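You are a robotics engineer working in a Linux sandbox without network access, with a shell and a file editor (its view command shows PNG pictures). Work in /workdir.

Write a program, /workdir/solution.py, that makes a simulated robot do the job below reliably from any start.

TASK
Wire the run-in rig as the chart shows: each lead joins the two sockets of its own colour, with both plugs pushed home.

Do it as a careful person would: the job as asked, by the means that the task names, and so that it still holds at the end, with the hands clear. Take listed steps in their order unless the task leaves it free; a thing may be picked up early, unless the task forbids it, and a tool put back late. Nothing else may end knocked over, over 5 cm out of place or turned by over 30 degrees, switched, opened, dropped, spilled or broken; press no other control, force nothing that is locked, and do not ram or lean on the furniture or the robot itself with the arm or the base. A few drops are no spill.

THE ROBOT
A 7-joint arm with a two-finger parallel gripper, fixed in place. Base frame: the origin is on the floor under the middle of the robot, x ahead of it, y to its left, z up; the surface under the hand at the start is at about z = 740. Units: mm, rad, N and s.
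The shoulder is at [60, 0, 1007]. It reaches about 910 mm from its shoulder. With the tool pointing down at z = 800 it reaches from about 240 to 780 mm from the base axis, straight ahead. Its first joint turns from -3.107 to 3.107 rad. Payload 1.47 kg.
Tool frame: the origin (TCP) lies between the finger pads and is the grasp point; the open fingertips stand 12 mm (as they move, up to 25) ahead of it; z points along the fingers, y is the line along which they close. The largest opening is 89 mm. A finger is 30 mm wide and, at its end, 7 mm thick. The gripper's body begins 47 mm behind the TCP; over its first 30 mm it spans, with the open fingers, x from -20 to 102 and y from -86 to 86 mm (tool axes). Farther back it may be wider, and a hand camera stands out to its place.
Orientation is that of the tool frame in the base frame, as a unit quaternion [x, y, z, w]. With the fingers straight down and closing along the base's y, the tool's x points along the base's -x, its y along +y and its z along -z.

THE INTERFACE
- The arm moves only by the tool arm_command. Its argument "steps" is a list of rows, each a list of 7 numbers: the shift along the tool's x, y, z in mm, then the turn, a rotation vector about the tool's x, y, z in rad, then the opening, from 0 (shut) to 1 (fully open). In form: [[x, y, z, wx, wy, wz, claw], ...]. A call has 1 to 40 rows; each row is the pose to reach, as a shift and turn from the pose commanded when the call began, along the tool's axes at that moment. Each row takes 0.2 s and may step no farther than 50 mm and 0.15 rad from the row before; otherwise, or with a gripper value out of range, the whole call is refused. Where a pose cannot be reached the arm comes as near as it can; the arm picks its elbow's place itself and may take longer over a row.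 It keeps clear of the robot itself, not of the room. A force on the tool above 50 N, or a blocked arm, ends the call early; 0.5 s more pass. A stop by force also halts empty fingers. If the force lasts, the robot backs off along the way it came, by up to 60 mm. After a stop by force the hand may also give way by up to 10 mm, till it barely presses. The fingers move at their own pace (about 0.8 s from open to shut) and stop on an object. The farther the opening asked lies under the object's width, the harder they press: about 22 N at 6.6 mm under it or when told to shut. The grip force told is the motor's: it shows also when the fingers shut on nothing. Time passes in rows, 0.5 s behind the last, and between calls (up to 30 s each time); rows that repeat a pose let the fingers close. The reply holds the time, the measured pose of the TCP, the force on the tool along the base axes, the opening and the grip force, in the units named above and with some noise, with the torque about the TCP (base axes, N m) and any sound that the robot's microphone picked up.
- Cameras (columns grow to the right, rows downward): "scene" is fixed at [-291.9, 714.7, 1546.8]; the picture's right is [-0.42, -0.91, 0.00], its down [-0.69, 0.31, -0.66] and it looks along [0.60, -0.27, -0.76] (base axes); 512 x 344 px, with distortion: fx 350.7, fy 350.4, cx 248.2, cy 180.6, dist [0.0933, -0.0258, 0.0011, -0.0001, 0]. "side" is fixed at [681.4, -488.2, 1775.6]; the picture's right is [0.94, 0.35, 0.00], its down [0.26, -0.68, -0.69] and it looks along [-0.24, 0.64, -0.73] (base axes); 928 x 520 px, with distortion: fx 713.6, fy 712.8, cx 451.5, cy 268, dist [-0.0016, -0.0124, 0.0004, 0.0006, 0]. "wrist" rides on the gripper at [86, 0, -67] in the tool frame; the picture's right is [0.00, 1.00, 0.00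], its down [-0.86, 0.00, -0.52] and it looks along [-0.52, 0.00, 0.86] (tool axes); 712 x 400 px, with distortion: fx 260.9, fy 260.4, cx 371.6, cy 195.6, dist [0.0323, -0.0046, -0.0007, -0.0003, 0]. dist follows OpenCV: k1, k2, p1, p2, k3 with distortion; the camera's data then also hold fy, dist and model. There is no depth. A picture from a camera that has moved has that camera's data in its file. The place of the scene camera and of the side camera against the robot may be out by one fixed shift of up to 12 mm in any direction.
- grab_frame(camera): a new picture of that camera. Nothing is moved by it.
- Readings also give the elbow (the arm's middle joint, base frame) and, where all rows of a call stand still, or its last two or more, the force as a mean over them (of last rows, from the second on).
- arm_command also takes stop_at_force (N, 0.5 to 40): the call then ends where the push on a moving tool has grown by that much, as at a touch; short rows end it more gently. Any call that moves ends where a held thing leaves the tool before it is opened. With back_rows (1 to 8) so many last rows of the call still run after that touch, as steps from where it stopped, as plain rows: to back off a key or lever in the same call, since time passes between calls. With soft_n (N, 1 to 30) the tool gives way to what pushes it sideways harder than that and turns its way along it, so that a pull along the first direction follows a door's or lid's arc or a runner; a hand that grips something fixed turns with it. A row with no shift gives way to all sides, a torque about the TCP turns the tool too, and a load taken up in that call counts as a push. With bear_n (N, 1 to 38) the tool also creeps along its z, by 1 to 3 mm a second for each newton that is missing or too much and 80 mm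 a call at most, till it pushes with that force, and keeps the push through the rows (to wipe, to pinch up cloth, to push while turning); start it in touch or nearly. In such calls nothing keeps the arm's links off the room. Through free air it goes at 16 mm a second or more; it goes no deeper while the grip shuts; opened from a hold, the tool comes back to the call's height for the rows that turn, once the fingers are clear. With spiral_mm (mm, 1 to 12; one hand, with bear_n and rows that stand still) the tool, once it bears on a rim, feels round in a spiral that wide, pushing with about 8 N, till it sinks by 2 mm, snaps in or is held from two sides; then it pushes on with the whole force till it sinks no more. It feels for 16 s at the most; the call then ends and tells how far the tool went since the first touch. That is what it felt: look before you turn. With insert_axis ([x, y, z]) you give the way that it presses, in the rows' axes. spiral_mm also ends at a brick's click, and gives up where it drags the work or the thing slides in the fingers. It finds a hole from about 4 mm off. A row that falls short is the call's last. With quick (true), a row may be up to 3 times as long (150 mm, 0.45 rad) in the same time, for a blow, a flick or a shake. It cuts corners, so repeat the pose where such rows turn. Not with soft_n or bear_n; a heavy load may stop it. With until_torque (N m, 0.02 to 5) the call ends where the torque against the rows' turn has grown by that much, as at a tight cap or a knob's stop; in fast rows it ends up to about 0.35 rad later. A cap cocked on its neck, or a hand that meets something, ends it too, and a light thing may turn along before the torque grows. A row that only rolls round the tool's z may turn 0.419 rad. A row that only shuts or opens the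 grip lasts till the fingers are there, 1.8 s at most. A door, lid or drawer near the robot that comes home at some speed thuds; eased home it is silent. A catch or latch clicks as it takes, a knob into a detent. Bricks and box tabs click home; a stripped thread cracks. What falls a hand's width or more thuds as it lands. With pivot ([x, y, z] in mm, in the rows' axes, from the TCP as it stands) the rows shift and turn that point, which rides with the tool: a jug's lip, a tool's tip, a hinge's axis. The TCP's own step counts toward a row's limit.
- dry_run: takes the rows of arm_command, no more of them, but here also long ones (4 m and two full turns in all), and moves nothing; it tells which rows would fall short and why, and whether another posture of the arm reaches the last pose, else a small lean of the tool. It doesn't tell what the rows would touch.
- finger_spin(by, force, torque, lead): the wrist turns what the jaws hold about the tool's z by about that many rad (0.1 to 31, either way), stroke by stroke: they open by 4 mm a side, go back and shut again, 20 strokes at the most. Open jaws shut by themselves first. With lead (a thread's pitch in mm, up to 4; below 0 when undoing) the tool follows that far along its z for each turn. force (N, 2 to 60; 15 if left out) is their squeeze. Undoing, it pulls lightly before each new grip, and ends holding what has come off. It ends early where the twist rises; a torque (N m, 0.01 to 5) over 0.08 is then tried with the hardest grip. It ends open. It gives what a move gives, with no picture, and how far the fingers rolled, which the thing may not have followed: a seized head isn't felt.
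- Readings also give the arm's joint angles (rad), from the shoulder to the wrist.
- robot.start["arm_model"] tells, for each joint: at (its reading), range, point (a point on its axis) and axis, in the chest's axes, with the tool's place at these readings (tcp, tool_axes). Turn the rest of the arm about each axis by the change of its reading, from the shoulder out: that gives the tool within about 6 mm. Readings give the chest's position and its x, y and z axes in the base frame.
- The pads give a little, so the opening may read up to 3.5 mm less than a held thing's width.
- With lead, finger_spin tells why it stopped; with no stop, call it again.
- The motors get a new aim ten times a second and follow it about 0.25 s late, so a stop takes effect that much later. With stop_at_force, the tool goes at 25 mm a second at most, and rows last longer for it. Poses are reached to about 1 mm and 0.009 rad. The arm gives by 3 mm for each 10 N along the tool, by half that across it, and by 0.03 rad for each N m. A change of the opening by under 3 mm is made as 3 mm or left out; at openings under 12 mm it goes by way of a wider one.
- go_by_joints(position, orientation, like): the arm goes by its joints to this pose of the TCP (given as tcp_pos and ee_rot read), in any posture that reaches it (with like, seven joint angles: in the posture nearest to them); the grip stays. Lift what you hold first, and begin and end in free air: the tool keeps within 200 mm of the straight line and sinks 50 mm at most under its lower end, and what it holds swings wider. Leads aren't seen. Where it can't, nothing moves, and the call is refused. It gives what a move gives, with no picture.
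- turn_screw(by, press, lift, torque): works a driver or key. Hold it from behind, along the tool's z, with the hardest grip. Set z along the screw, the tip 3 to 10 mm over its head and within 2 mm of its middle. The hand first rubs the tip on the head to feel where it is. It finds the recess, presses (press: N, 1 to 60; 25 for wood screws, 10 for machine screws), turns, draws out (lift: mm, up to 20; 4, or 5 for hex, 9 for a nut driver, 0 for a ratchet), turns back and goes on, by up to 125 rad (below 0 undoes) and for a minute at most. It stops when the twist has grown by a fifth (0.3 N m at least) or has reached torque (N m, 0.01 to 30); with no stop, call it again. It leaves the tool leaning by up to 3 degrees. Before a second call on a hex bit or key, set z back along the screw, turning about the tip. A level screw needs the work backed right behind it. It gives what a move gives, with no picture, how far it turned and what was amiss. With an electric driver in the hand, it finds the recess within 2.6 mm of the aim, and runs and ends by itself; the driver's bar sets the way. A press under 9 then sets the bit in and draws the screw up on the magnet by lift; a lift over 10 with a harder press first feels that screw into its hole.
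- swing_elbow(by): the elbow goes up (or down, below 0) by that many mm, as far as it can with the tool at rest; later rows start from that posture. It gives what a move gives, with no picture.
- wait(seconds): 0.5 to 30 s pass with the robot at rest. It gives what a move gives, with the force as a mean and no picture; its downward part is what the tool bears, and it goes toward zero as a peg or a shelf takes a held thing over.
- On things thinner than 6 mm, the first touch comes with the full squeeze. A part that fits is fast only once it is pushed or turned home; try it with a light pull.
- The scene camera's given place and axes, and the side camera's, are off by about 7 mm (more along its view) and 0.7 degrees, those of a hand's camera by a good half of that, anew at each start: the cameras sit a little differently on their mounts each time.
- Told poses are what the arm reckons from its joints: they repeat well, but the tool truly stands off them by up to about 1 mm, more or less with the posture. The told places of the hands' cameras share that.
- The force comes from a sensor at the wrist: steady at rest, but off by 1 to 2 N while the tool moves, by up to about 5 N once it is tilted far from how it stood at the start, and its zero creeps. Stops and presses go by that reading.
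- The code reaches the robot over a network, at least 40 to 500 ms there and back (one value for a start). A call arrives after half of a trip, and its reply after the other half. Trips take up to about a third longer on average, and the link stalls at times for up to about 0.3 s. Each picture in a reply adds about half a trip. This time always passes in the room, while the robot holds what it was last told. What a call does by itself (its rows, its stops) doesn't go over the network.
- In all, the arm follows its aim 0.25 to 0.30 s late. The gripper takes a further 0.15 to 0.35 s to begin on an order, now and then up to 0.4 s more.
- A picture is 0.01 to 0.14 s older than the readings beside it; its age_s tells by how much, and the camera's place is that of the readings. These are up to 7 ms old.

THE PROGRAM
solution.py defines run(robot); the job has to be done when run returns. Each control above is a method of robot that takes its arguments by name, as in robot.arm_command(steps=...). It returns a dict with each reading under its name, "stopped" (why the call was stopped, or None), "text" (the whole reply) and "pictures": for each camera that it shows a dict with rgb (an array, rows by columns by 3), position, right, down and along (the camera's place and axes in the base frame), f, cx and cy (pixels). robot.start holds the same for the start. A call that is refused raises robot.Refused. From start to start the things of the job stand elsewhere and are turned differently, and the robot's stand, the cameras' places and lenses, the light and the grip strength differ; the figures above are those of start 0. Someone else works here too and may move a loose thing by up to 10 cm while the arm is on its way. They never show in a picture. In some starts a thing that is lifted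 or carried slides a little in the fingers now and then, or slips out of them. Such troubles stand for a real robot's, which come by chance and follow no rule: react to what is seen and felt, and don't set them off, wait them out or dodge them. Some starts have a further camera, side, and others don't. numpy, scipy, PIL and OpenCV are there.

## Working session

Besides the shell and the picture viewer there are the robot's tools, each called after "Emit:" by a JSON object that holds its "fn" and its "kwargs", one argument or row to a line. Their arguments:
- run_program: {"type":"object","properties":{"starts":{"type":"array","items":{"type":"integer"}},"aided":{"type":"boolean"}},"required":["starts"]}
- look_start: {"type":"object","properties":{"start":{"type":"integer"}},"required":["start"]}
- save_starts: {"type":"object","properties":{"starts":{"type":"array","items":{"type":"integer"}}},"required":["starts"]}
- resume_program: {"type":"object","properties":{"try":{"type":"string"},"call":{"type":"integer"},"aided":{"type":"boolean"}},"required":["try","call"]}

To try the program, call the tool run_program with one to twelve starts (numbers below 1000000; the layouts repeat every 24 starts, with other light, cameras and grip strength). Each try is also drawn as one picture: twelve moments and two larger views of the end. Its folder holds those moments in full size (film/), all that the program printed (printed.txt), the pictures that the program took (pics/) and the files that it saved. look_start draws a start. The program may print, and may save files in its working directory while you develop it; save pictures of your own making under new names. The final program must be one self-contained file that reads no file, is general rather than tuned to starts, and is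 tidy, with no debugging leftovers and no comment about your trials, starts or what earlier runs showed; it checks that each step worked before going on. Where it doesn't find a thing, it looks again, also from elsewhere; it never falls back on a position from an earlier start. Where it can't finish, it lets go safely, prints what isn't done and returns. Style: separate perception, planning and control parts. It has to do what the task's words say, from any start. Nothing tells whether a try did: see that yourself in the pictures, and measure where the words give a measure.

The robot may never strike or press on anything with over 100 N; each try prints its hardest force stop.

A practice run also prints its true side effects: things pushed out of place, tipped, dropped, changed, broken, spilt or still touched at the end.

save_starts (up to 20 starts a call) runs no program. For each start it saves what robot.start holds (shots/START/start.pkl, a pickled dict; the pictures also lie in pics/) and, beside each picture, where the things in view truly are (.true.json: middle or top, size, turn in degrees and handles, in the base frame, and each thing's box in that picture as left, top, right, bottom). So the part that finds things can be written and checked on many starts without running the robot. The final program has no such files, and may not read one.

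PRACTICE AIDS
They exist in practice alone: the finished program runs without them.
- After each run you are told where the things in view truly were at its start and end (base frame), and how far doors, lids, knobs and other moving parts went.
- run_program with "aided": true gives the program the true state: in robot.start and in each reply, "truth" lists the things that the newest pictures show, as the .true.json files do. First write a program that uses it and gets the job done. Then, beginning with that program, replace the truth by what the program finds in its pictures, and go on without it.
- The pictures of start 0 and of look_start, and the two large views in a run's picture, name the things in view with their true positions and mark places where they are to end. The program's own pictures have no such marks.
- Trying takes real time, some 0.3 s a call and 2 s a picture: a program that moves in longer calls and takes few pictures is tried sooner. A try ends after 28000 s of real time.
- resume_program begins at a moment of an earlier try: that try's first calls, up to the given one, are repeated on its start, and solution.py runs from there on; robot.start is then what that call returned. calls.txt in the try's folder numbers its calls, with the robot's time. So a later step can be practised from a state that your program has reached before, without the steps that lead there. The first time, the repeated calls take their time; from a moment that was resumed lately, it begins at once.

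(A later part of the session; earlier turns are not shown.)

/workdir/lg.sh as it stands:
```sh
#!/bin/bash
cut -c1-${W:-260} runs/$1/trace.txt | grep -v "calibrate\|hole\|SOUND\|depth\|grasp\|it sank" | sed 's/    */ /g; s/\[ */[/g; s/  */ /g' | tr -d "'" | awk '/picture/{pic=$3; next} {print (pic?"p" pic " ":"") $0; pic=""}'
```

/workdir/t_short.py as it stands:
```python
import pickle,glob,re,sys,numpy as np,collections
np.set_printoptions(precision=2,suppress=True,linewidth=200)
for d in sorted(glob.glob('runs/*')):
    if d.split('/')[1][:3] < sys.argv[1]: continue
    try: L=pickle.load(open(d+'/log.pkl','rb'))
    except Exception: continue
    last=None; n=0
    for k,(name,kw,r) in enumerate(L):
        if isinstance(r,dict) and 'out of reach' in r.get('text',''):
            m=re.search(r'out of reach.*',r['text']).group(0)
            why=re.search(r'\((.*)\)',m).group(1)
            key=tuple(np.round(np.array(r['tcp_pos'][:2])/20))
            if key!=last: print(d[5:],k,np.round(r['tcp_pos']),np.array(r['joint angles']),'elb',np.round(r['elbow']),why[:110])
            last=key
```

Emit:
{"fn": "run_program", "kwargs": {
  "starts": [97,100,101,103,104,106,98,107],
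  "aided": true
}}

```text
start 97: the program ran to its end; ended at 695 s after 294 calls; force stops 0; side effects: none; picture: runs/020_start97/film.png
truly, at the start (base frame, mm): red lead middle [175.0, 447.0, 744.0]; red plug middle [116.0, 553.0, 746.0], turned 1.0 degrees; red plug middle [236.0, 531.0, 746.0], turned 2.0 degrees; black lead middle [206.0, 475.0, 743.0]; black plug middle [211.0, 588.0, 746.0], turned -34.0 degrees; black plug middle [306.0, 522.0, 746.0], turned -33.0 degrees; yellow lead middle [307.0, 411.0, 743.0]; yellow plug middle [368.0, 513.0, 746.0], turned -70.0 degrees; yellow plug middle [407.0, 403.0, 746.0], turned -70.0 degrees; green lead middle [308.0, 260.0, 742.0]; green plug middle [323.0, 371.0, 747.0], turned -39.0 degrees; green plug middle [413.0, 299.0, 746.0], turned -39.0 degrees; blue lead middle [579.0, 188.0, 743.0]; blue plug middle [658.0, 267.0, 746.0], turned -76.0 degrees; blue plug middle [686.0, 154.0, 746.0], turned -76.0 degrees
truly, at the end (base frame, mm): red lead middle [255.0, 542.0, 772.0]; red plug middle [281.0, 649.0, 786.0], turned -45.0 degrees; red plug middle [362.0, 568.0, 786.0], turned -45.0 degrees; black lead middle [282.0, 516.0, 770.0]; black plug middle [307.0, 623.0, 786.0], turned -45.0 degrees; black plug middle [389.0, 542.0, 786.0], turned -45.0 degrees; yellow lead middle [463.0, 349.0, 762.0]; yellow plug middle [458.0, 472.0, 786.0], turned -45.0 degrees; yellow plug middle [570.0, 361.0, 786.0], turned -45.0 degrees; green lead middle [477.0, 327.0, 771.0]; green plug middle [484.0, 446.0, 786.0], turned -45.0 degrees; green plug middle [596.0, 335.0, 786.0], turned -45.0 degrees; blue lead middle [503.0, 300.0, 773.0]; blue plug middle [510.0, 420.0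, 786.0], turned -45.0 degrees; blue plug middle [622.0, 309.0, 786.0], turned -45.0 degrees
Trying again: a blue plug is not where it was seen
All ten plugs are home.

start 100: the program ran to its end; ended at 863 s after 317 calls; force stops 0; side effects: none; picture: runs/020_start100/film.png
truly, at the start (base frame, mm): red lead middle [207.0, 352.0, 743.0]; red plug middle [255.0, 453.0, 746.0], turned -57.0 degrees; red plug middle [320.0, 352.0, 747.0], turned -60.0 degrees; black lead middle [349.0, 331.0, 743.0]; black plug middle [329.0, 441.0, 746.0], turned -21.0 degrees; black plug middle [437.0, 399.0, 746.0], turned -21.0 degrees; yellow lead middle [539.0, 183.0, 743.0]; yellow plug middle [548.0, 279.0, 746.0], turned -28.0 degrees; yellow plug middle [651.0, 225.0, 746.0], turned -28.0 degrees; green lead middle [541.0, 24.0, 743.0]; green plug middle [531.0, 136.0, 746.0], turned -26.0 degrees; green plug middle [635.0, 85.0, 746.0], turned -26.0 degrees; blue lead middle [743.0, 15.0, 743.0]; blue plug middle [809.0, 105.0, 746.0], turned -68.0 degrees; blue plug middle [853.0, -2.0, 746.0], turned -68.0 degrees
truly, at the end (base frame, mm): red lead middle [361.0, 365.0, 771.0]; red plug middle [387.0, 473.0, 786.0], turned -45.0 degrees; red plug middle [469.0, 391.0, 786.0], turned -45.0 degrees; black lead middle [388.0, 339.0, 769.0]; black plug middle [413.0, 446.0, 786.0], turned -45.0 degrees; black plug middle [495.0, 365.0, 786.0], turned -45.0 degrees; yellow lead middle [549.0, 190.0, 771.0]; yellow plug middle [564.0, 296.0, 786.0], turned -45.0 degrees; yellow plug middle [676.0, 184.0, 786.0], turned -45.0 degrees; green lead middle [584.0, 160.0, 771.0]; green plug middle [702.0, 158.0, 786.0], turned -45.0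 degrees; green plug middle [590.0, 270.0, 786.0], turned -45.0 degrees; blue lead middle [609.0, 124.0, 772.0]; blue plug middle [616.0, 243.0, 786.0], turned -45.0 degrees; blue plug middle [728.0, 132.0, 786.0], turned -45.0 degrees
All ten plugs are home.

start 101: the program ran to its end; ended at 793 s after 286 calls; force stops 0; side effects: none; picture: runs/020_start101/film.png
truly, at the start (base frame, mm): red lead middle [169.0, 402.0, 742.0]; red plug middle [177.0, 513.0, 746.0], turned -35.0 degrees; red plug middle [271.0, 446.0, 746.0], turned -35.0 degrees; black lead middle [249.0, 499.0, 743.0]; black plug middle [279.0, 585.0, 746.0], turned -45.0 degrees; black plug middle [361.0, 503.0, 746.0], turned -45.0 degrees; yellow lead middle [424.0, 240.0, 744.0]; yellow plug middle [466.0, 343.0, 746.0], turned -53.0 degrees; yellow plug middle [536.0, 251.0, 747.0], turned -54.0 degrees; green lead middle [489.0, 240.0, 743.0]; green plug middle [528.0, 346.0, 746.0], turned -51.0 degrees; green plug middle [600.0, 255.0, 746.0], turned -52.0 degrees; blue lead middle [692.0, 55.0, 743.0]; blue plug middle [675.0, 165.0, 746.0], turned -22.0 degrees; blue plug middle [782.0, 121.0, 746.0], turned -22.0 degrees
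truly, at the end (base frame, mm): red lead middle [333.0, 473.0, 762.0]; red plug middle [352.0, 579.0, 786.0], turned -45.0 degrees; red plug middle [433.0, 497.0, 786.0], turned -45.0 degrees; black lead middle [353.0, 457.0, 766.0]; black plug middle [378.0, 552.0, 786.0], turned -45.0 degrees; black plug middle [459.0, 471.0, 786.0], turned -45.0 degrees; yellow lead middle [521.0, 282.0, 772.0]; yellow plug middle [529.0, 402.0, 786.0], turned -45.0 degrees; yellow plug middle [640.0, 290.0, 786.0], turned -45.0 degrees; green lead middle [547.0, 257.0, 770.0]; green plug middle [555.0, 376.0, 786.0], turned -45.0 degrees; green plug middle [667.0, 264.0, 786.0], turned -45.0 degrees; blue lead middle [573.0, 230.0, 774.0]; blue plug middle [581.0, 349.0, 786.0], turned -45.0 degrees; blue plug middle [693.0, 238.0, 786.0], turned -45.0 degrees
All ten plugs are home.

start 103: the program ran to its end; ended at 714 s after 285 calls; force stops 0; side effects: none; picture: runs/020_start103/film.png
truly, at the start (base frame, mm): red lead middle [192.0, 342.0, 743.0]; red plug middle [145.0, 443.0, 746.0], turned -6.0 degrees; red plug middle [260.0, 431.0, 746.0], turned -6.0 degrees; black lead middle [412.0, 192.0, 743.0]; black plug middle [371.0, 294.0, 746.0], turned -10.0 degrees; black plug middle [485.0, 280.0, 746.0], turned -12.0 degrees; yellow lead middle [439.0, 221.0, 744.0]; yellow plug middle [457.0, 332.0, 746.0], turned -40.0 degrees; yellow plug middle [545.0, 256.0, 746.0], turned -39.0 degrees; green lead middle [548.0, 102.0, 743.0]; green plug middle [577.0, 210.0, 746.0], turned -46.0 degrees; green plug middle [657.0, 126.0, 746.0], turned -46.0 degrees; blue lead middle [714.0, -29.0, 743.0]; blue plug middle [700.0, 82.0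, 746.0], turned -24.0 degrees; blue plug middle [806.0, 34.0, 746.0], turned -24.0 degrees
truly, at the end (base frame, mm): red lead middle [415.0, 371.0, 783.0]; red plug middle [387.0, 472.0, 786.0], turned -45.0 degrees; red plug middle [469.0, 391.0, 786.0], turned 26.0 degrees; black lead middle [388.0, 338.0, 773.0]; black plug middle [413.0, 446.0, 786.0], turned -45.0 degrees; black plug middle [495.0, 365.0, 786.0], turned -45.0 degrees; yellow lead middle [556.0, 176.0, 773.0]; yellow plug middle [564.0, 296.0, 786.0], turned -45.0 degrees; yellow plug middle [676.0, 184.0, 786.0], turned -45.0 degrees; green lead middle [583.0, 150.0, 771.0]; green plug middle [590.0, 270.0, 786.0], turned -45.0 degrees; green plug middle [702.0, 158.0, 786.0], turned -45.0 degrees; blue lead middle [608.0, 123.0, 774.0]; blue plug middle [616.0, 243.0, 786.0], turned -45.0 degrees; blue plug middle [728.0, 132.0, 786.0], turned -45.0 degrees
Trying again: a yellow plug is not where it was seen
All ten plugs are home.

start 104: the program ran to its end; ended at 782 s after 319 calls; force stops 0; side effects: none; picture: runs/020_start104/film.png
truly, at the start (base frame, mm): red lead middle [89.0, 590.0, 743.0]; red plug middle [126.0, 695.0, 746.0], turned -50.0 degrees; red plug middle [200.0, 606.0, 746.0], turned -50.0 degrees; black lead middle [211.0, 431.0, 743.0]; black plug middle [254.0, 535.0, 746.0], turned -53.0 degrees; black plug middle [323.0, 442.0, 746.0], turned -53.0 degrees; yellow lead middle [355.0, 291.0, 743.0]; yellow plug middle [354.0, 402.0, 746.0], turned -28.0 degrees; yellow plug middle [456.0, 346.0, 746.0], turned -33.0 degrees; green lead middle [383.0, 275.0, 744.0]; green plug middle [400.0, 385.0, 746.0], turned -39.0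 degrees; green plug middle [489.0, 311.0, 746.0], turned -41.0 degrees; blue lead middle [564.0, 173.0, 743.0]; blue plug middle [552.0, 284.0, 746.0], turned -25.0 degrees; blue plug middle [657.0, 235.0, 746.0], turned -25.0 degrees
truly, at the end (base frame, mm): red lead middle [290.0, 507.0, 772.0]; red plug middle [316.0, 614.0, 786.0], turned -45.0 degrees; red plug middle [398.0, 533.0, 786.0], turned -45.0 degrees; black lead middle [317.0, 481.0, 770.0]; black plug middle [343.0, 588.0, 786.0], turned -45.0 degrees; black plug middle [424.0, 506.0, 786.0], turned -45.0 degrees; yellow lead middle [485.0, 317.0, 773.0]; yellow plug middle [493.0, 437.0, 786.0], turned -45.0 degrees; yellow plug middle [605.0, 325.0, 786.0], turned -45.0 degrees; green lead middle [509.0, 293.0, 775.0]; green plug middle [520.0, 411.0, 786.0], turned -45.0 degrees; green plug middle [631.0, 299.0, 786.0], turned -45.0 degrees; blue lead middle [538.0, 265.0, 771.0]; blue plug middle [546.0, 385.0, 786.0], turned -45.0 degrees; blue plug middle [657.0, 273.0, 786.0], turned -45.0 degrees
Trying again: a red plug is not where it was seen
All ten plugs are home.

start 106: the program ran to its end; ended at 647 s after 276 calls; force stops 0; side effects: none; picture: runs/020_start106/film.png
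truly, at the start (base frame, mm): red lead middle [153.0, 635.0, 743.0]; red plug middle [198.0, 737.0, 746.0], turned -55.0 degrees; red plug middle [265.0, 642.0, 746.0], turned -55.0 degrees; black lead middle [210.0, 417.0, 743.0]; black plug middle [278.0, 506.0, 746.0], turned -69.0 degrees; black plug middle [320.0, 397.0, 746.0], turned -69.0 degrees; yellow lead middle [388.0, 302.0, 743.0]; yellow plug middle [424.0, 407.0, 746.0], turned -50.0 degrees; yellow plug middle [499.0, 319.0, 746.0], turned -50.0 degrees; green lead middle [419.0, 225.0, 744.0]; green plug middle [457.0, 331.0, 746.0], turned -50.0 degrees; green plug middle [530.0, 241.0, 746.0], turned -51.0 degrees; blue lead middle [525.0, 144.0, 743.0]; blue plug middle [609.0, 218.0, 746.0], turned -79.0 degrees; blue plug middle [630.0, 104.0, 746.0], turned -79.0 degrees
truly, at the end (base frame, mm): red lead middle [290.0, 436.0, 771.0]; red plug middle [317.0, 543.0, 786.0], turned -45.0 degrees; red plug middle [398.0, 462.0, 786.0], turned -45.0 degrees; black lead middle [318.0, 410.0, 768.0]; black plug middle [343.0, 517.0, 786.0], turned -45.0 degrees; black plug middle [424.0, 436.0, 786.0], turned -45.0 degrees; yellow lead middle [486.0, 248.0, 768.0]; yellow plug middle [493.0, 366.0, 786.0], turned -45.0 degrees; yellow plug middle [605.0, 255.0, 786.0], turned -45.0 degrees; green lead middle [515.0, 220.0, 768.0]; green plug middle [520.0, 340.0, 786.0], turned -45.0 degrees; green plug middle [631.0, 228.0, 786.0], turned -45.0 degrees; blue lead middle [537.0, 203.0, 781.0]; blue plug middle [658.0, 202.0, 786.0], turned -45.0 degrees; blue plug middle [546.0, 314.0, 786.0], turned -45.0 degrees
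Trying again: a green plug is not where it was seen
Trying again: a red plug is not where it was seen
All ten plugs are home.

start 98: the program ran to its end; ended at 755 s after 300 calls; force stops 0; side effects: none; picture: runs/020_start98/film.png
truly, at the start (base frame, mm): red lead middle [233.0, 336.0, 743.0]; red plug middle [267.0, 442.0, 746.0], turned -49.0 degrees; red plug middle [344.0, 355.0, 746.0], turned -49.0 degrees; black lead middle [327.0, 185.0, 744.0]; black plug middle [338.0, 296.0, 746.0], turned -34.0 degrees; black plug middle [430.0, 228.0, 746.0], turned -37.0 degrees; yellow lead middle [393.0, 180.0, 743.0]; yellow plug middle [420.0, 289.0, 746.0], turned -44.0 degrees; yellow plug middle [502.0, 207.0, 746.0], turned -45.0 degrees; green lead middle [445.0, 53.0, 743.0]; green plug middle [509.0, 144.0, 746.0], turned -67.0 degrees; green plug middle [556.0, 38.0, 746.0], turned -67.0 degrees; blue lead middle [748.0, -46.0, 743.0]; blue plug middle [758.0, 65.0, 746.0], turned -36.0 degrees; blue plug middle [852.0, -3.0, 746.0], turned -36.0 degrees
truly, at the end (base frame, mm): red lead middle [327.0, 332.0, 765.0]; red plug middle [352.0, 437.0, 786.0], turned -45.0 degrees; red plug middle [433.0, 356.0, 786.0], turned -45.0 degrees; black lead middle [348.0, 330.0, 774.0]; black plug middle [459.0, 330.0, 786.0], turned -45.0 degrees; black plug middle [378.0, 411.0, 786.0], turned -45.0 degrees; yellow lead middle [518.0, 144.0, 772.0]; yellow plug middle [529.0, 260.0, 786.0], turned -45.0 degrees; yellow plug middle [640.0, 149.0, 786.0], turned -45.0 degrees; green lead middle [547.0, 117.0, 772.0]; green plug middle [555.0, 234.0, 786.0], turned -45.0 degrees; green plug middle [667.0, 123.0, 786.0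], turned -45.0 degrees; blue lead middle [572.0, 101.0, 770.0]; blue plug middle [693.0, 96.0, 786.0], turned -45.0 degrees; blue plug middle [581.0, 208.0, 786.0], turned -45.0 degrees
Trying again: could not get over a plug
All ten plugs are home.

start 107: the program ran to its end; ended at 731 s after 303 calls; force stops 0; side effects: none; picture: runs/020_start107/film.png
truly, at the start (base frame, mm): red lead middle [230.0, 392.0, 743.0]; red plug middle [260.0, 500.0, 746.0], turned -47.0 degrees; red plug middle [339.0, 415.0, 746.0], turned -47.0 degrees; black lead middle [262.0, 223.0, 743.0]; black plug middle [293.0, 331.0, 746.0], turned -47.0 degrees; black plug middle [372.0, 246.0, 746.0], turned -47.0 degrees; yellow lead middle [478.0, 110.0, 744.0]; yellow plug middle [444.0, 209.0, 746.0], turned -17.0 degrees; yellow plug middle [563.0, 195.0, 746.0], turned -18.0 degrees; green lead middle [483.0, 121.0, 743.0]; green plug middle [528.0, 232.0, 746.0], turned -47.0 degrees; green plug middle [586.0, 130.0, 746.0], turned -50.0 degrees; blue lead middle [568.0, -50.0, 743.0]; blue plug middle [588.0, 60.0, 746.0], turned -41.0 degrees; blue plug middle [675.0, -16.0, 746.0], turned -41.0 degrees
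truly, at the end (base frame, mm): red lead middle [291.0, 366.0, 769.0]; red plug middle [316.0, 472.0, 786.0], turned -45.0 degrees; red plug middle [398.0, 391.0, 786.0], turned -45.0 degrees; black lead middle [315.0, 342.0, 772.0]; black plug middle [343.0, 446.0, 786.0], turned -45.0 degrees; black plug middle [424.0, 365.0, 786.0], turned -45.0 degrees; yellow lead middle [486.0, 176.0, 772.0]; yellow plug middle [493.0, 296.0, 786.0], turned -45.0 degrees; yellow plug middle [605.0, 184.0, 786.0], turned -45.0 degrees; green lead middle [512.0, 150.0, 770.0]; green plug middle [520.0, 270.0, 786.0], turned -45.0 degrees; green plug middle [631.0, 158.0, 786.0], turned -45.0 degrees; blue lead middle [538.0, 123.0, 774.0]; blue plug middle [546.0, 243.0, 786.0], turned -45.0 degrees; blue plug middle [658.0, 132.0, 786.0], turned -45.0 degrees
Trying again: could not get over a plug
All ten plugs are home.
```

```bash
cd /workdir && cp -r parts tmp/parts_020 && python3 t_short.py 020 | cut -c1-220; for r in 97 100 101 103 104 106 98 107; do echo == $r; W=200 ./lg.sh 020_start$r | grep -B3 -A3 "SETBACK" | cut -c1-150; W=200 ./lg.sh 020_start$r | grep  "STOP\|set down\|TUG\|NO \|False" | cut -c1-150 | head -28; done
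```

```text
020_start106 234 [186. 729. 936.] [ 1.42  1.14  0.17  0.42 -0.32  1.46 -2.25] elb [  96.  286. 1083.] row 3: the arm is stretched; short by 18.0 mm and 0.0 rad
== 97
 330.0 MOVE (blue, [-78.9 -394.9 6.8] h-30, 0.73, 9) [red>bla]
 330.0 pick (body, set 8, 26.0, 1.5, lean 0, direct, , 0.0 0.0 0.0, [-0.2 3. ])
p22  339.9 loose *blu [-100.7 -315.9 7.5] h-62 0.99 ; kept 4
 339.9 SETBACK a blue plug is not where it was seen
 339.9 MOVE (blue, [-100.7 -315.9 7.5] h-62, 0.99, 9) [red>bla]
 339.9 pick (body, set 8, 26.0, 1.5, lean 0, direct, , 0.0 0.0 1.0, [0. -2.5])
 355.4 by joints [0.159, 0.398, 0.227, 1.564, -0.098, 1.196, -2.443]
 581.7 set down [-160. 260. 6.5] h30
== 100
 399.9 set down [-120. -280. 6.5] h0
 540.6 set down [-120. -240. 6.5] h-30
== 101
 652.4 set down [-200. 160. 6.5] h0
== 103
 559.6 MOVE (yellow, [-85.1 53.8 7.9] h56, 0.58, 4) []
 559.6 pick (body, set 8, 26.0, 5.3, lean 0, direct, , 8.5 8.5 8.5, [0. 2.])
p36  571.4 loose ; kept 1
 571.4 SETBACK a yellow plug is not where it was seen
p37  582.0 loose *yel [-32.5 155.3 6.8] h76 0.72 ; kept 0
 582.0 search yellow True
 582.0 MOVE (yellow, [-32.5 155.3 6.8] h76, 0.72, 4) []
 603.9 set down [-100. 60. 6.5] h65
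== 104
 496.2 MOVE (red, [-89.7 433.5 7.1] h-6, 0.74, 0) []
 496.2 pick (body, set 8, 26.0, 1.5, lean 0, direct, , 0.0 0.0 0.0, [0. -2.3])
p33  507.6 loose *red [-107.1 356.9 7.4] h63 0.98 ; kept 1
 507.6 SETBACK a red plug is not where it was seen
 507.6 MOVE (red, [-107.1 356.9 7.4] h63, 0.98, 0) []
 507.6 pick (body, set 8, 26.0, 1.5, lean 0, STAGE, , 0.0 0.0 4.0, [0. 2.7])
 523.0 by joints [1.393, 0.576, 0.007, 1.279, -0.007, 1.288, 2.655]
 543.7 set down [-100. 300. 6.5] h30
 667.9 set down [-160. -20. 6.5] h65
 678.9 STOP call 271 force [3.1, 2.3, 1.0] 2.8
== 106
 287.2 MOVE (green, [-60. -12.9 6.5] h28, 0.35, 5) []
 287.2 pick (body, set 8, 26.0, 5.3, lean 0, direct, , 1.0 1.0 1.0, [0. 2.5])
p20  297.1 loose *gre [-119. -37.7 7.1] h57 0.98 ; kept 5
 297.1 SETBACK a green plug is not where it was seen
 297.1 MOVE (green, [-119. -37.7 7.1] h57, 0.98, 5) []
 297.1 pick (body, set 8, 26.0, 5.3, lean 0, direct, , 2.5 2.5 2.5, [0. 2.])
p21  308.0 loose *gre [-119.8 -38.2 6.8] h57 0.96 ; kept 5
--
 544.7 MOVE (red, [39.4 462. 6.9] h-11, 0.73, 0) []
 544.7 pick (body, set 8, 26.0, 1.5, lean 12, direct, , 0.0 0.0 1.1, [-0.1 -2.2])
p36  554.6 loose ; kept 1
 554.6 SETBACK a red plug is not where it was seen
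 561.2 SHORT call 234
p37  564.6 loose *red [-61.8 348.1 6.6] h48 0.97 ; kept 0
 564.6 search red True
== 98
 290.5 MOVE (red, [-76.9 188.1 7.5] h-3, 0.98, 2) []
 290.5 pick (body, set 8, 26.0, 1.5, lean 0, direct, , 0.0 0.0 0.3, [-0.7 3. ])
 305.0 REFUSED go_by_joints it found no way there; nothing moved
 305.0 SETBACK could not get over a plug
 305.0 MOVE (red, [-69.2 303.6 7.1] h-4, 0.98, 0) []
 305.0 pick (body, set 8, 26.0, 1.5, lean 0, direct, , 0.0 0.0 0.5, [0. -2.7])
 315.4 by joints [1.473, -0.01, -0.316, 2.086, -0.005, 1.063, -2.697]
 526.5 set down [-160. 20. 6.5] h-65
== 107
 376.1 MOVE (black, [-129.6 158. 6.9] h-2, 0.95, 3) []
 376.1 pick (body, set 8, 26.0, 1.5, lean 0, direct, , 0.0 0.0 0.5, [-0.9 3. ])
 386.5 REFUSED go_by_joints it found no way there; nothing moved
 386.5 SETBACK could not get over a plug
 386.5 MOVE (red, [-37.3 184.4 7.2] h-2, 0.99, 2) []
 386.5 pick (body, set 8, 26.0, 1.5, lean 0, direct, , 0.0 0.0 0.5, [-0. -2.9])
 395.9 by joints [1.473, -0.082, -0.454, 2.162, -0.04, 1.052, -2.847]
 616.8 set down [-200. 100. 6.5] h65
```

```bash
cd /workdir && ls && wc -l parts/*.py && cat parts/p0_head.py && cat build.sh
```

```text
__pycache__
an.py
base.py
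build.sh
lg.sh
mkresume.py
montage.py
parts
pics
rp.py
runs
shots
solution.py
start0
t_body.py
t_cal2.py
t_calerr.py
t_calls.py
t_carve.py
t_g.py
t_gap.py
t_gap2.py
t_gap3.py
t_gapdata.py
t_grasps.py
t_hand.py
t_lay.py
t_loop.py
t_miss.py
t_order.py
t_pin.py
t_plan.py
t_raw.py
t_s.py
t_see.py
t_see2.py
t_short.py
t_sock.py
t_states.py
t_stats.py
t_tr.py
t_tug.py
t_why.py
tmp
  148 parts/p0_head.py
  712 parts/p1_see.py
  379 parts/p2_plan.py
  484 parts/p3_do.py
   76 parts/p9_dev.py
 1799 total
"""Wires the run-in rig: every lead is plugged into the two sockets of its own colour.

Perception  finds the socket row, calibrates the hand camera on it and fits a plug model to pictures.
Planning    chooses the next plug, its socket, a free grip and a posture of the arm.
Control     picks, carries, lines up, pushes home and checks each plug.
Units are mm, rad and N; places are in the base frame unless a name says otherwise.
"""
import functools
import itertools

import cv2
import numpy as np
from scipy import ndimage
from scipy.optimize import least_squares
from scipy.spatial import cKDTree
from scipy.spatial.transform import Rotation

UP = np.array([0.0, 0.0, 1.0])
COLOURS = ("red", "black", "yellow", "green", "blue")
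NOMINAL_BENCH_Z = 740.0

# The rig in its own frame: x into the socket face, y to the left, z up from the bench.
SOCKETS = (("red", 241), ("black", 204), ("red", 126), ("black", 89), ("yellow", -9),
           ("green", -46), ("blue", -83), ("yellow", -167), ("green", -204), ("blue", -241))
SOCKET_HEIGHT = 46.2
DISC_RADIUS = 10.5
RIG_BOXES = (((0, 72), (-266, 312), (0, 60)),
             ((69, 240), (-270, 314), (0, 128)),
             ((85, 240), (-262, -145), (0, 182)),
             ((220, 450), (-240, 240), (0, 270)))

# A plug in its own frame: x along the pin, from the middle of its length.
PIN_TIP, BODY_FRONT, BODY_REAR, BOOT_END = 30.0, 12.0, -18.0, -30.0
BODY_HALF, PIN_RADIUS, CORD_RADIUS = 6.5, 2.0, 2.2
PIN_LENGTH = PIN_TIP - BODY_FRONT
CORD_LENGTH = 290.0

MAX_OPENING = 88.8


# ======================================================================== geometry

def unit(v):
    return np.asarray(v, float) / np.linalg.norm(v)


def turn(rotvec):
    return cv2.Rodrigues(np.array(rotvec, float))[0]


def rotvec_of(matrix):
    return Rotation.from_matrix(matrix).as_rotvec()


def level(heading):
    return np.array([np.cos(heading), np.sin(heading), 0.0])


def heading_of(v):
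    return float(np.arctan2(v[1], v[0]))


def wrap(angle):
    return (angle + np.pi) % (2 * np.pi) - np.pi


def grid(*values):
    return np.stack(np.meshgrid(*values, indexing="ij"), -1).reshape(-1, len(values)).astype(float)


def corners(box):
    return grid(*box)


def box_distance(points, box):
    """Distance of points from an axis-parallel box; negative inside it."""
    low, high = np.array(box, float).T
    excess = np.maximum(low - points, points - high)
    return np.linalg.norm(np.maximum(excess, 0), axis=-1) + np.minimum(excess.max(-1), 0)


class Pose:
    """A frame: its origin p and its axes as the columns of R."""

    def __init__(self, p, R):
        self.p, self.R = np.array(p, float), np.array(R, float)

    @classmethod
    def lying(cls, p, heading):
        return cls(p, turn(heading * UP))

    @property
    def heading(self):
        return heading_of(self.R[:, 0])

    def __mul__(self, other):
        return Pose(self.p + self.R @ other.p, self.R @ other.R)

    def inverse(self):
        return Pose(-self.R.T @ self.p, self.R.T)

    def to_base(self, points):
        return np.asarray(points, float) @ self.R.T + self.p

    def to_local(self, points):
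        return (np.asarray(points, float) - self.p) @ self.R

    def shifted(self, shift):
        return Pose(self.p + shift, self.R)

    def at_height(self, z):
        return Pose([self.p[0], self.p[1], z], self.R)

    def nudged(self, step):
        """Moved by a shift and a rotation vector in its own axes."""
        return self * Pose(step[:3], turn(step[3:6]))

    def step_to(self, other):
        """The shift and rotation vector, in its own axes, that lead to another pose."""
        return np.r_[self.to_local(other.p), rotvec_of(self.R.T @ other.R)]

    def near(self, other, distance, angle):
        step = self.step_to(other)
        return np.linalg.norm(step[:3]) < distance and np.linalg.norm(step[3:]) < angle


def tool_pose(p, heading, lean=0.0, roll=0.0):
    """The hand pointing down with its camera looking along heading; lean tips the fingers that way."""
    forward = level(heading)
    axes = np.column_stack([-forward, np.cross(UP, forward), -UP])
    return Pose(p, axes @ turn([0, -lean, 0]) @ turn([roll, 0, 0]))


def finger_reach(opening):
    """How far the fingertips stand ahead of the TCP."""
    return float(np.interp(opening, [0, 26, 44, 66, 89], [25.6, 25.4, 23.8, 19.5, 12.0]))


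def hand_boxes(opening):
    """Boxes in the tool frame that enclose the hand, the two fingertips first."""
    half, tip = opening / 2, finger_reach(opening)
    steps = ((15.3, 7.5, 0, 21), (16, 12.5, 21, 39), (18, 22, 39, 50), (20, 28, 50, 60), (20, 36, 60, 75))
    fingers = [((-x, x), tuple(sorted((side * half, side * (half + y)))), (tip - far, tip - near))
               for x, y, near, far in steps for side in (-1, 1)]
    return fingers + [((-20, 34), (-58, 58), (-77, -50)), ((-65, 45), (-62, 62), (-220, -77)),
                      ((66, 102), (-18, 18), (-95, -47))]


#!/bin/sh
cd /workdir
if [ "$1" = dev ]; then cat parts/p0_head.py parts/p1_see.py parts/p2_plan.py parts/p3_do.py parts/p9_dev.py > solution.py
else cat parts/p0_head.py parts/p1_see.py parts/p2_plan.py parts/p3_do.py > solution.py; fi
python3 -m py_compile solution.py && wc -l solution.py
```

```bash
cd /workdir && cat parts/p3_do.py | head -420
```

```text
# ======================================================================== control

HOME_TOLERANCE = 1.3     # a plug that shows farther out than this is pushed again
SAG = 0.5                # of the tip of a held plug


class Setback(Exception):
    """A step did not work; the job goes on from a fresh look."""


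class Arm:
    """Moves the hand and keeps its readings."""

    def __init__(self, robot):
        self.robot = robot
        self.kinematics = Kinematics(robot.start)
        self.snaps = 0
        self.note(robot.start)
        self.aim, self.claw = self.pose, min(self.opening / MAX_OPENING, 1.0)

    def note(self, reply):
        self.pose = Pose(reply["tcp_pos"], Rotation.from_quat(reply["ee_rot"]).as_matrix())
        self.joints = np.array(reply["joint angles"], float)
        self.opening, self.force = reply["opening"], np.array(reply["contact_force"], float)
        self.stopped = bool(reply.get("stopped"))
        self.snaps += "snap" in str(reply.get("heard"))

    def move(self, *waypoints, opening=None, rest=1, stride=45.0, guard=None, pushing=False):
        """Goes straight from waypoint to waypoint; False if it was stopped or fell short.

        guard is the growth of force that stops it; with pushing it need not arrive, and keeps up the push.
        """
        if opening is not None:
            self.claw = opening / MAX_OPENING
        path, last = [], self.aim
        for waypoint in waypoints:
            step = last.step_to(waypoint)
            count = int(np.ceil(max(np.linalg.norm(step[:3]) / stride, np.linalg.norm(step[3:]) / 0.13, 1)))
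            path += [last.nudged(step * min(k / count, 1)) for k in range(1, count + rest + 1)]
            last = waypoint
        options = {} if guard is None else {"stop_at_force": guard}
        for first in range(0, len(path), 20):
            part = path[first:first + 20]
            reply = self.robot.arm_command(steps=[self.aim.step_to(pose).tolist() + [self.claw] for pose in part], **options)
            self.note(reply)
            self.aim = part[-1]
            if self.stopped or not (pushing or self.aim.near(self.pose, 4, 0.05)):
                self.aim = Pose(self.pose.p, self.aim.R) if self.aim.near(self.pose, np.inf, 0.015) else self.pose
                return False
            if not pushing:
                self.aim = Pose((self.aim.p + self.pose.p) / 2, self.aim.R)
        return True

    def set_fingers(self, opening):
        self.move(self.aim, opening=opening, rest=3, pushing=True)

    def grip(self, least, most):
        """Shuts the fingers in small steps, so that nothing is wedged; True if they hold a width in this range."""
        force = self.force
        for opening in np.arange(19, max(least - 3.5, 5), -3.3):
            if not self.move(self.aim, opening=opening, rest=0, pushing=True) or np.linalg.norm(self.force - force) > 8:
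                return False
        if least < self.opening < most + 1.5:
            self.set_fingers(0)
        return self.claw == 0 and least < self.opening < most

    def relax(self):
        """Ends a push by aiming at where the hand is."""
        self.move(Pose(self.pose.p, self.aim.R), pushing=True)

    def feel_for_hole(self, direction):
        """Bears lightly in a direction and feels round in a spiral until the tip sinks."""
        self.note(self.robot.arm_command(steps=[[0.0] * 6 + [self.claw]] * 6, bear_n=10, spiral_mm=5,
                                         insert_axis=(self.aim.R.T @ direction).tolist()))
        self.aim = self.pose

    def go_by_joints(self, pose, posture):
        try:
            reply = self.robot.go_by_joints(position=pose.p.tolist(), like=posture.tolist(),
                                            orientation=Rotation.from_matrix(pose.R).as_quat().tolist())
        except self.robot.Refused:
            return False
        self.note(reply)
        arrived = self.pose.near(pose, 4, 0.05)
        self.aim = pose if arrived else self.pose
        return arrived

    def picture(self):
        return self.robot.grab_frame(camera="wrist")["pictures"]["wrist"]


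class Wiring:
    """The job, step by step, each step checked before the next."""

    MOST_MOVES, MOST_DRAWS, MOST_RESEATS = 60, 8, 8

    def __init__(self, robot):
        self.arm, self.bench = Arm(robot), Bench()
        self.kinematics = self.arm.kinematics
        self.planner = Planner(self.kinematics, self.bench)
        self.first_view = self.bench.view_of(robot.start["pictures"]["wrist"], self.arm.pose, self.arm.opening)
        self.searched, self.reseated, self.home = {}, [], set()

    # ---------------------------------------------------------------- getting about and looking

    def look(self):
        return self.bench.view_of(self.arm.picture(), self.arm.pose, self.arm.opening)

    def slacken(self):
        """Gives way to a cord that pulls the hand sideways."""
        arm = self.arm
        pull = arm.force * [1, 1, 0]
        if np.linalg.norm(pull) > 3:
            target = arm.aim.shifted(30 * unit(pull))
            if self.planner.clears_rig(target, arm.opening, 6):
                arm.move(target, guard=7)

    def rise(self, height):
        """Draws the hand straight up to a height or to the end of its reach; False if a cord keeps it down."""
        arm, z = self.arm, self.bench.rig.bench_z + height
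        for guard in (8, 10, 13, 17, 21, 25):
            if arm.aim.p[2] > z - 8 or arm.move(arm.aim.at_height(z), guard=guard, rest=0) or not arm.stopped:
                return True
            self.slacken()
            if arm.opening < 38:
                arm.set_fingers(arm.opening + 5)
        return arm.aim.p[2] > z - 30

    def travel(self, pose, opening, posture=None):
        """Takes the empty hand up, across and down to a pose, turning the wrist right round if it must."""
        arm, planner = self.arm, self.planner
        posture = self.kinematics.best_posture(pose, arm.joints) if posture is None else posture
        if posture is None or not planner.clears_rig(pose, opening):
            return False
        connected = self.kinematics.connected(arm.joints, posture)
        if connected and arm.aim.near(pose, 30, 0.4) and arm.move(pose, opening=opening, guard=8):
            return True
        if not self.rise(TRAVEL_HEIGHT):
            return False
        over = planner.overhead(pose)
        if not (connected and arm.move(over, opening=opening) and self.kinematics.connected(arm.joints, posture)):
            arm.move(planner.in_lane(planner.overhead(arm.aim), TRAVEL_HEIGHT), opening=opening)
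            if not (arm.go_by_joints(planner.in_lane(over, TRAVEL_HEIGHT), posture) and arm.move(over)):
                return False
        return arm.move(pose)

    def look_from(self, place, angles):
        """A view from a place in the rig's frame; None if the hand cannot get there."""
        pose = self.planner.station(place, angles, self.arm.joints)
        return self.look() if pose is not None and self.travel(pose, MAX_OPENING) else None

    def find_rig(self):
        """Looks for the sockets from where the hand is, then from higher places all round."""
        arm, view = self.arm, self.first_view
        azimuth = heading_of(arm.pose.p - self.kinematics.shoulder)
        height = max(arm.pose.p[2], NOMINAL_BENCH_Z + 330)
        for swing in (0, 0.5, -0.5, 1.0, -1.0, 1.6, -1.6, None):
            self.bench.rig = find_rig(view)
            if self.bench.rig is not None or swing is None:
                break
            place = self.kinematics.shoulder + 400 * level(azimuth + swing)
            arm.move(arm.aim.at_height(height), tool_pose(place, azimuth + swing - 0.3).at_height(height), opening=MAX_OPENING)
            view = self.look()
        return self.bench.rig is not None

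    def survey(self):
        """Calibrates the camera on the sockets from several places, and notes the plugs seen from there."""
        bench, views, good_views, error = self.bench, [], 0, np.inf
        for station in CALIBRATION_STATIONS + SPARE_STATIONS:
            if station in SPARE_STATIONS and good_views >= 4 and error < 0.4:
                break
            view = self.look_from(*station)
            if view is None:
                continue
            if not views:
                bench.rig = find_rig(view) or bench.rig
                bench.colour = bench_colour_in(view, bench.rig)
                view.segment(bench.colour)
            views.append(view)
            bench.rig, bench.mount, counts, error = calibrate(views, bench.rig, bench.mount, 12)
            good_views = sum(count >= 3 for count in counts)
        for view in views:
            view.set_mount(bench.mount)
            bench.update(view)
        return good_views >= 2 and error < 1

    def search(self, colour):
        """Looks for plugs of a colour from the likeliest place not yet tried; False if none is left."""
        rig = self.bench.rig
        likely = np.array([-200, 1.2 * np.mean([SOCKETS[k][1] for k in rig.sockets_of(colour)]), 200])
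        for station in sorted(SEARCH_STATIONS, key=lambda station: np.linalg.norm(station[0] - likely)):
            if station not in self.searched:
                view = self.searched[station] = self.look_from(*station)
                if view is not None:
                    self.bench.update(view)
                    return True
        return False

    # ---------------------------------------------------------------- handling a plug

    def hover(self, pick):
        if not self.travel(pick.tool.shifted(HOVER_HEIGHT * UP), pick.grip.opening, pick.posture):
            self.planner.failed_grips.append(pick.grip.spot)
            raise Setback("could not get over a plug")

    def approach(self, plug, socket):
        """Hovers over a plug until a look from there confirms the pick; returns the plug as seen then, and the pick."""
        planner = self.planner
        pick = planner.plan_pick(planner.grips_for(plug), socket, self.arm.joints)
        for loyalty in (0.5, 2, 6, 12):
            if pick is None:
                break
            self.hover(pick)
            view, expected = self.look(), plug
            seen = self.bench.update(view, [plug.colour])
            plug = min(seen, key=lambda other: np.linalg.norm(other.pose.p - expected.pose.p), default=None)
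            if plug is None or np.linalg.norm(plug.pose.p - expected.pose.p) > 60:
                if pick.grip.part == "cord" and shows_cord(view, expected.colour, pick.grip.spot):
                    return expected, pick
                self.bench.forget(expected)
                self.bench.phantoms.append(expected.pose.p)
                raise Setback(f"a {expected.colour} plug is not where it was seen")
            pick = planner.plan_pick(planner.grips_for(plug), socket, self.arm.joints, loyalty)
            if pick is not None and pick.ready:
                return plug, pick
        planner.failed_grips += [grip.spot for grip in planner.grips_for(plug)]
        raise Setback(f"no way to grip a {plug.colour} plug")

    def grasp(self, colour, pick):
        """Closes the fingers on a plug or its cord; returns the plug's pose in the tool frame.

        A plug that lies rolled onto an edge is wider and higher; one held by its cord is taken to trail straight.
        """
        arm, grip = self.arm, pick.grip
        self.bench.disturb(colour, grip.spot.p)
        self.searched = {}
        arm.move(pick.tool.shifted(HOVER_HEIGHT * UP), pick.tool.shifted(50 * UP), opening=grip.opening, rest=0)
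        arm.move(pick.tool, guard=5, stride=8)
        if arm.pose.p[2] - pick.tool.p[2] + grip.gap < 7.5 and arm.grip(*grip.widths):
            heading = grip.spot.heading + np.pi * grip.backwards
            centre = np.r_[grip.centre[:2], grip.spot.p[2] + max(BODY_HALF, arm.opening / 2)]
            if grip.part == "cord":
                centre = grip.spot.p + grip.setback * level(heading) + BODY_HALF * UP
            return Pose(arm.pose.to_local(centre) * [1, 0, 1], pick.tool.R.T @ turn(heading * UP))
        self.planner.failed_grips.append(grip.spot)
        self.let_go(grip.opening)
        self.bench.update(self.look())
        raise Setback(f"missed a {colour} plug")

    def let_go(self, opening=GRIP_OPENING - 2):
        """Opens the fingers and draws them straight up."""
        self.arm.set_fingers(opening)
        self.rise(CARRY_HEIGHT + 15)

    def carry(self, *waypoints):
        """Moves what is held, gently enough to notice a cord that catches."""
        width = self.arm.opening
        arrived = self.arm.move(*waypoints, guard=7, rest=0)
        if self.arm.opening < 0.6 * width:
            self.let_go()
            self.bench.update(self.look())
            raise Setback("a plug slipped out of the fingers")
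        return arrived

    def lift(self, held):
        """Draws the held plug clear of the face and of seated plugs, and up to the lane."""
        arm, rig = self.arm, self.bench.rig
        tip = rig.frame.to_local((arm.pose * held).to_base([PIN_TIP, 0, 0]))
        raised = arm.aim.shifted(16 * UP - 4 * rig.inward)
        drawn = raised.shifted(-np.clip(tip[0] + 46, 0, 50) * rig.inward)
        return self.carry(raised, drawn, drawn.at_height(rig.bench_z + CARRY_HEIGHT), self.planner.in_lane(drawn, CARRY_HEIGHT))

    def lay_down(self):
        """Lowers the hand until it or what it holds touches the bench, lets go and looks at the place."""
        arm = self.arm
        self.slacken()
        lowest = arm.aim.to_base(hand_points(round(arm.opening)))[:, 2].min()
        arm.move(arm.aim.shifted((self.bench.rig.bench_z + 2 - lowest) * UP), guard=4, rest=0)
        self.let_go()
        self.bench.update(self.look())

    def set_down(self, colour, held, dragged=False):
        """Takes the held plug to a free spot, low over the bench if it is dragged by its cord, and lays it there."""
        arm, rig = self.arm, self.bench.rig
        height = arm.aim.p[2] + DRAG_LIFT if dragged else rig.bench_z + CARRY_HEIGHT
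        target = self.planner.plan_set_down(colour, arm.pose, held, arm.joints, dragged)
        if target is None:
            target = self.planner.in_lane(arm.aim.shifted(-50 * rig.inward), 0)
        self.carry(arm.aim.shifted(-4 * rig.inward).at_height(height), target.at_height(height))
        self.lay_down()

    def draw_out(self, colour):
        """Finds in space a lead whose plug does not lie open on the bench, and draws its end to a free spot."""
        leads = carve([view for view in self.searched.values() if view is not None], self.bench.rig)
        self.searched = {}
        grips = self.planner.grips_in_space(colour, leads)
        pick = self.planner.plan_pick(grips, self.bench.open_sockets(colour)[0], self.arm.joints)
        if pick is None:
            raise Setback(f"no way to take the {colour} lead")
        self.hover(pick)
        held = self.grasp(colour, pick)
        self.planner.failed_grips.append(pick.grip.spot)
        self.set_down(colour, held, dragged=True)

    # ---------------------------------------------------------------- plugging in

    def slid_along_sight(self, held, advance):
        """The held pose whose tip is so much farther ahead and yet shows at the same place in the picture."""
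        sight = held.to_base([PIN_TIP, 0, 0]) - self.first_view.tool.to_local(self.first_view.camera.p)
        return held.shifted(advance * sight / (sight @ held.R[:, 0]))

    def tool_for(self, held, hole, depth):
        """The hand's pose that holds a plug square to the face, with its tip this deep in the hole."""
        rig = self.bench.rig
        return Pose(hole + (depth - PIN_TIP) * rig.inward, rig.frame.R) * held.inverse()

    def depth_of(self, held, hole):
        return float(((self.arm.pose * held).to_base([PIN_TIP, 0, 0]) - hole) @ self.bench.rig.inward)

    def push_home(self, held, hole):
        """Pushes a plug whose pin is in the hole, harder if need be; True if it was heard to snap in."""
        snaps = self.arm.snaps
        for overtravel in (6.5, 11):
            self.arm.move(self.tool_for(held, hole, PIN_LENGTH + overtravel), stride=3, rest=2, guard=30, pushing=True)
            self.arm.relax()
            if self.arm.snaps > snaps:
                return True
        return False

    def enter(self, held, hole, feel):
        """Puts the pin a little way into the hole, with feel by a spiral; returns how deep it got."""
        self.carry(self.tool_for(held, hole, -3 if feel else -5))
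        if feel:
            self.arm.feel_for_hole(self.bench.rig.inward)
        else:
            self.arm.move(self.tool_for(held, hole, 6), stride=1.5, rest=2, pushing=True)
        return self.depth_of(held, hole)

    def insert(self, socket, held):
        """Brings the held plug to its socket and pushes it home; False if the pin did not get into the hole."""
        arm, rig = self.arm, self.bench.rig
        before = self.tool_for(held, rig.holes[socket], -STAND_OFF)
        if not self.carry(before.at_height(rig.bench_z + CARRY_HEIGHT), before):
            return False
        view = self.look()
        held, hole = refine_hold(view, SOCKETS[socket][0], held), find_hole(view, rig.holes[socket], rig)
        hole = (rig.holes[socket] if hole is None else hole) + SAG * UP
        if held is None or not self.planner.clears_rig(self.tool_for(held, hole, PIN_LENGTH - 6), arm.opening):
            return False
        for feel in (False, True, True):
            depth = self.enter(held, hole, feel)
            if depth > 3:
                felt = (arm.pose * held).to_base([PIN_TIP - depth, 0, 0])
                snapped = self.push_home(held, felt if feel else hole)
                depth = self.depth_of(held, hole)
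                if snapped or depth > 10:
                    return True
            held = self.slid_along_sight(held, np.clip(np.clip(depth, -1, 1.5) - depth, -6, 6))
            arm.move(self.tool_for(held, hole, -3), pushing=True)
        self.carry(self.tool_for(held, hole, -STAND_OFF))
        return False

    def look_at_sockets(self, left):
        return self.look_from((-35, left, CARRY_HEIGHT + 25), (0, 0, 0))

    def gap_at(self, socket, view):
        """How far a socket's plug stands out, or None; unless the view shows it home, also judged from either side."""
        rig = self.bench.rig
        gaps = [view and seat_gap(view, rig, socket)]
        if gaps[0] is None or gaps[0] > HOME_TOLERANCE:
            views = [self.look_at_sockets(SOCKETS[socket][1] + side) for side in (30, -30)]
            gaps += [seat_gap(view, rig, socket) for view in views if view is not None]
        gaps = [gap for gap in gaps if gap is not None]
        return float(np.median(gaps)) if gaps else None

    def grasp_in_socket(self, socket, gap):
        """Takes hold of a plug that stands out of its socket; returns its pose in the tool frame, or None."""
        arm, rig = self.arm, self.bench.rig
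        plug = rig.seat(socket).shifted(-gap * rig.inward)
        tool = tool_pose(plug.p - (USUAL_SETBACK + 1) * rig.inward + 20 * UP, rig.heading)
        if self.travel(tool.shifted(45 * UP), GRIP_OPENING - 2) and arm.move(tool, guard=5) and arm.grip(*BODY_WIDTHS):
            return arm.pose.inverse() * plug
        return None

    def give_up(self, socket, held):
        """Takes a plug that would not go in away from its socket and lays it down, to begin afresh."""
        self.planner.failed_sockets.append(socket)
        self.carry(self.planner.in_lane(self.arm.aim, CARRY_HEIGHT))
        self.set_down(SOCKETS[socket][0], held)

    def check_seat(self, socket, view):
        """Notes whether a socket's plug is home. One that stands out is pushed again, and pulled out if that fails."""
        hole, seated = self.bench.rig.holes[socket], self.bench.seated
        self.home.discard(socket)
        gap = self.gap_at(socket, view)
        while gap is not None and gap > HOME_TOLERANCE and self.reseated.count(socket) < self.MOST_RESEATS:
            self.reseated.append(socket)
            held = self.grasp_in_socket(socket, gap)
            if held is not None and self.reseated.count(socket) % 3 == 0:
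                seated.discard(socket)
                self.arm.move(self.tool_for(held, hole, -STAND_OFF), stride=4, guard=25)
                return self.give_up(socket, held)
            if held is not None:
                self.push_home(held, hole)
            self.let_go()
            gap = self.gap_at(socket, self.look())
        if gap is None:
            seated.discard(socket)
        elif gap <= HOME_TOLERANCE:
            self.home.add(socket)

    def wire(self, plug, socket):
        """Takes one plug to its socket, or else to a spot from which that is easier."""
        plug, pick = self.approach(plug, socket)
        held = self.grasp(plug.colour, pick)
        self.bench.forget(plug)
        if pick.grip.part == "cord":
            self.planner.failed_grips.append(pick.grip.spot)
            return self.set_down(plug.colour, held, dragged=True)
        if not self.lift(held):
```

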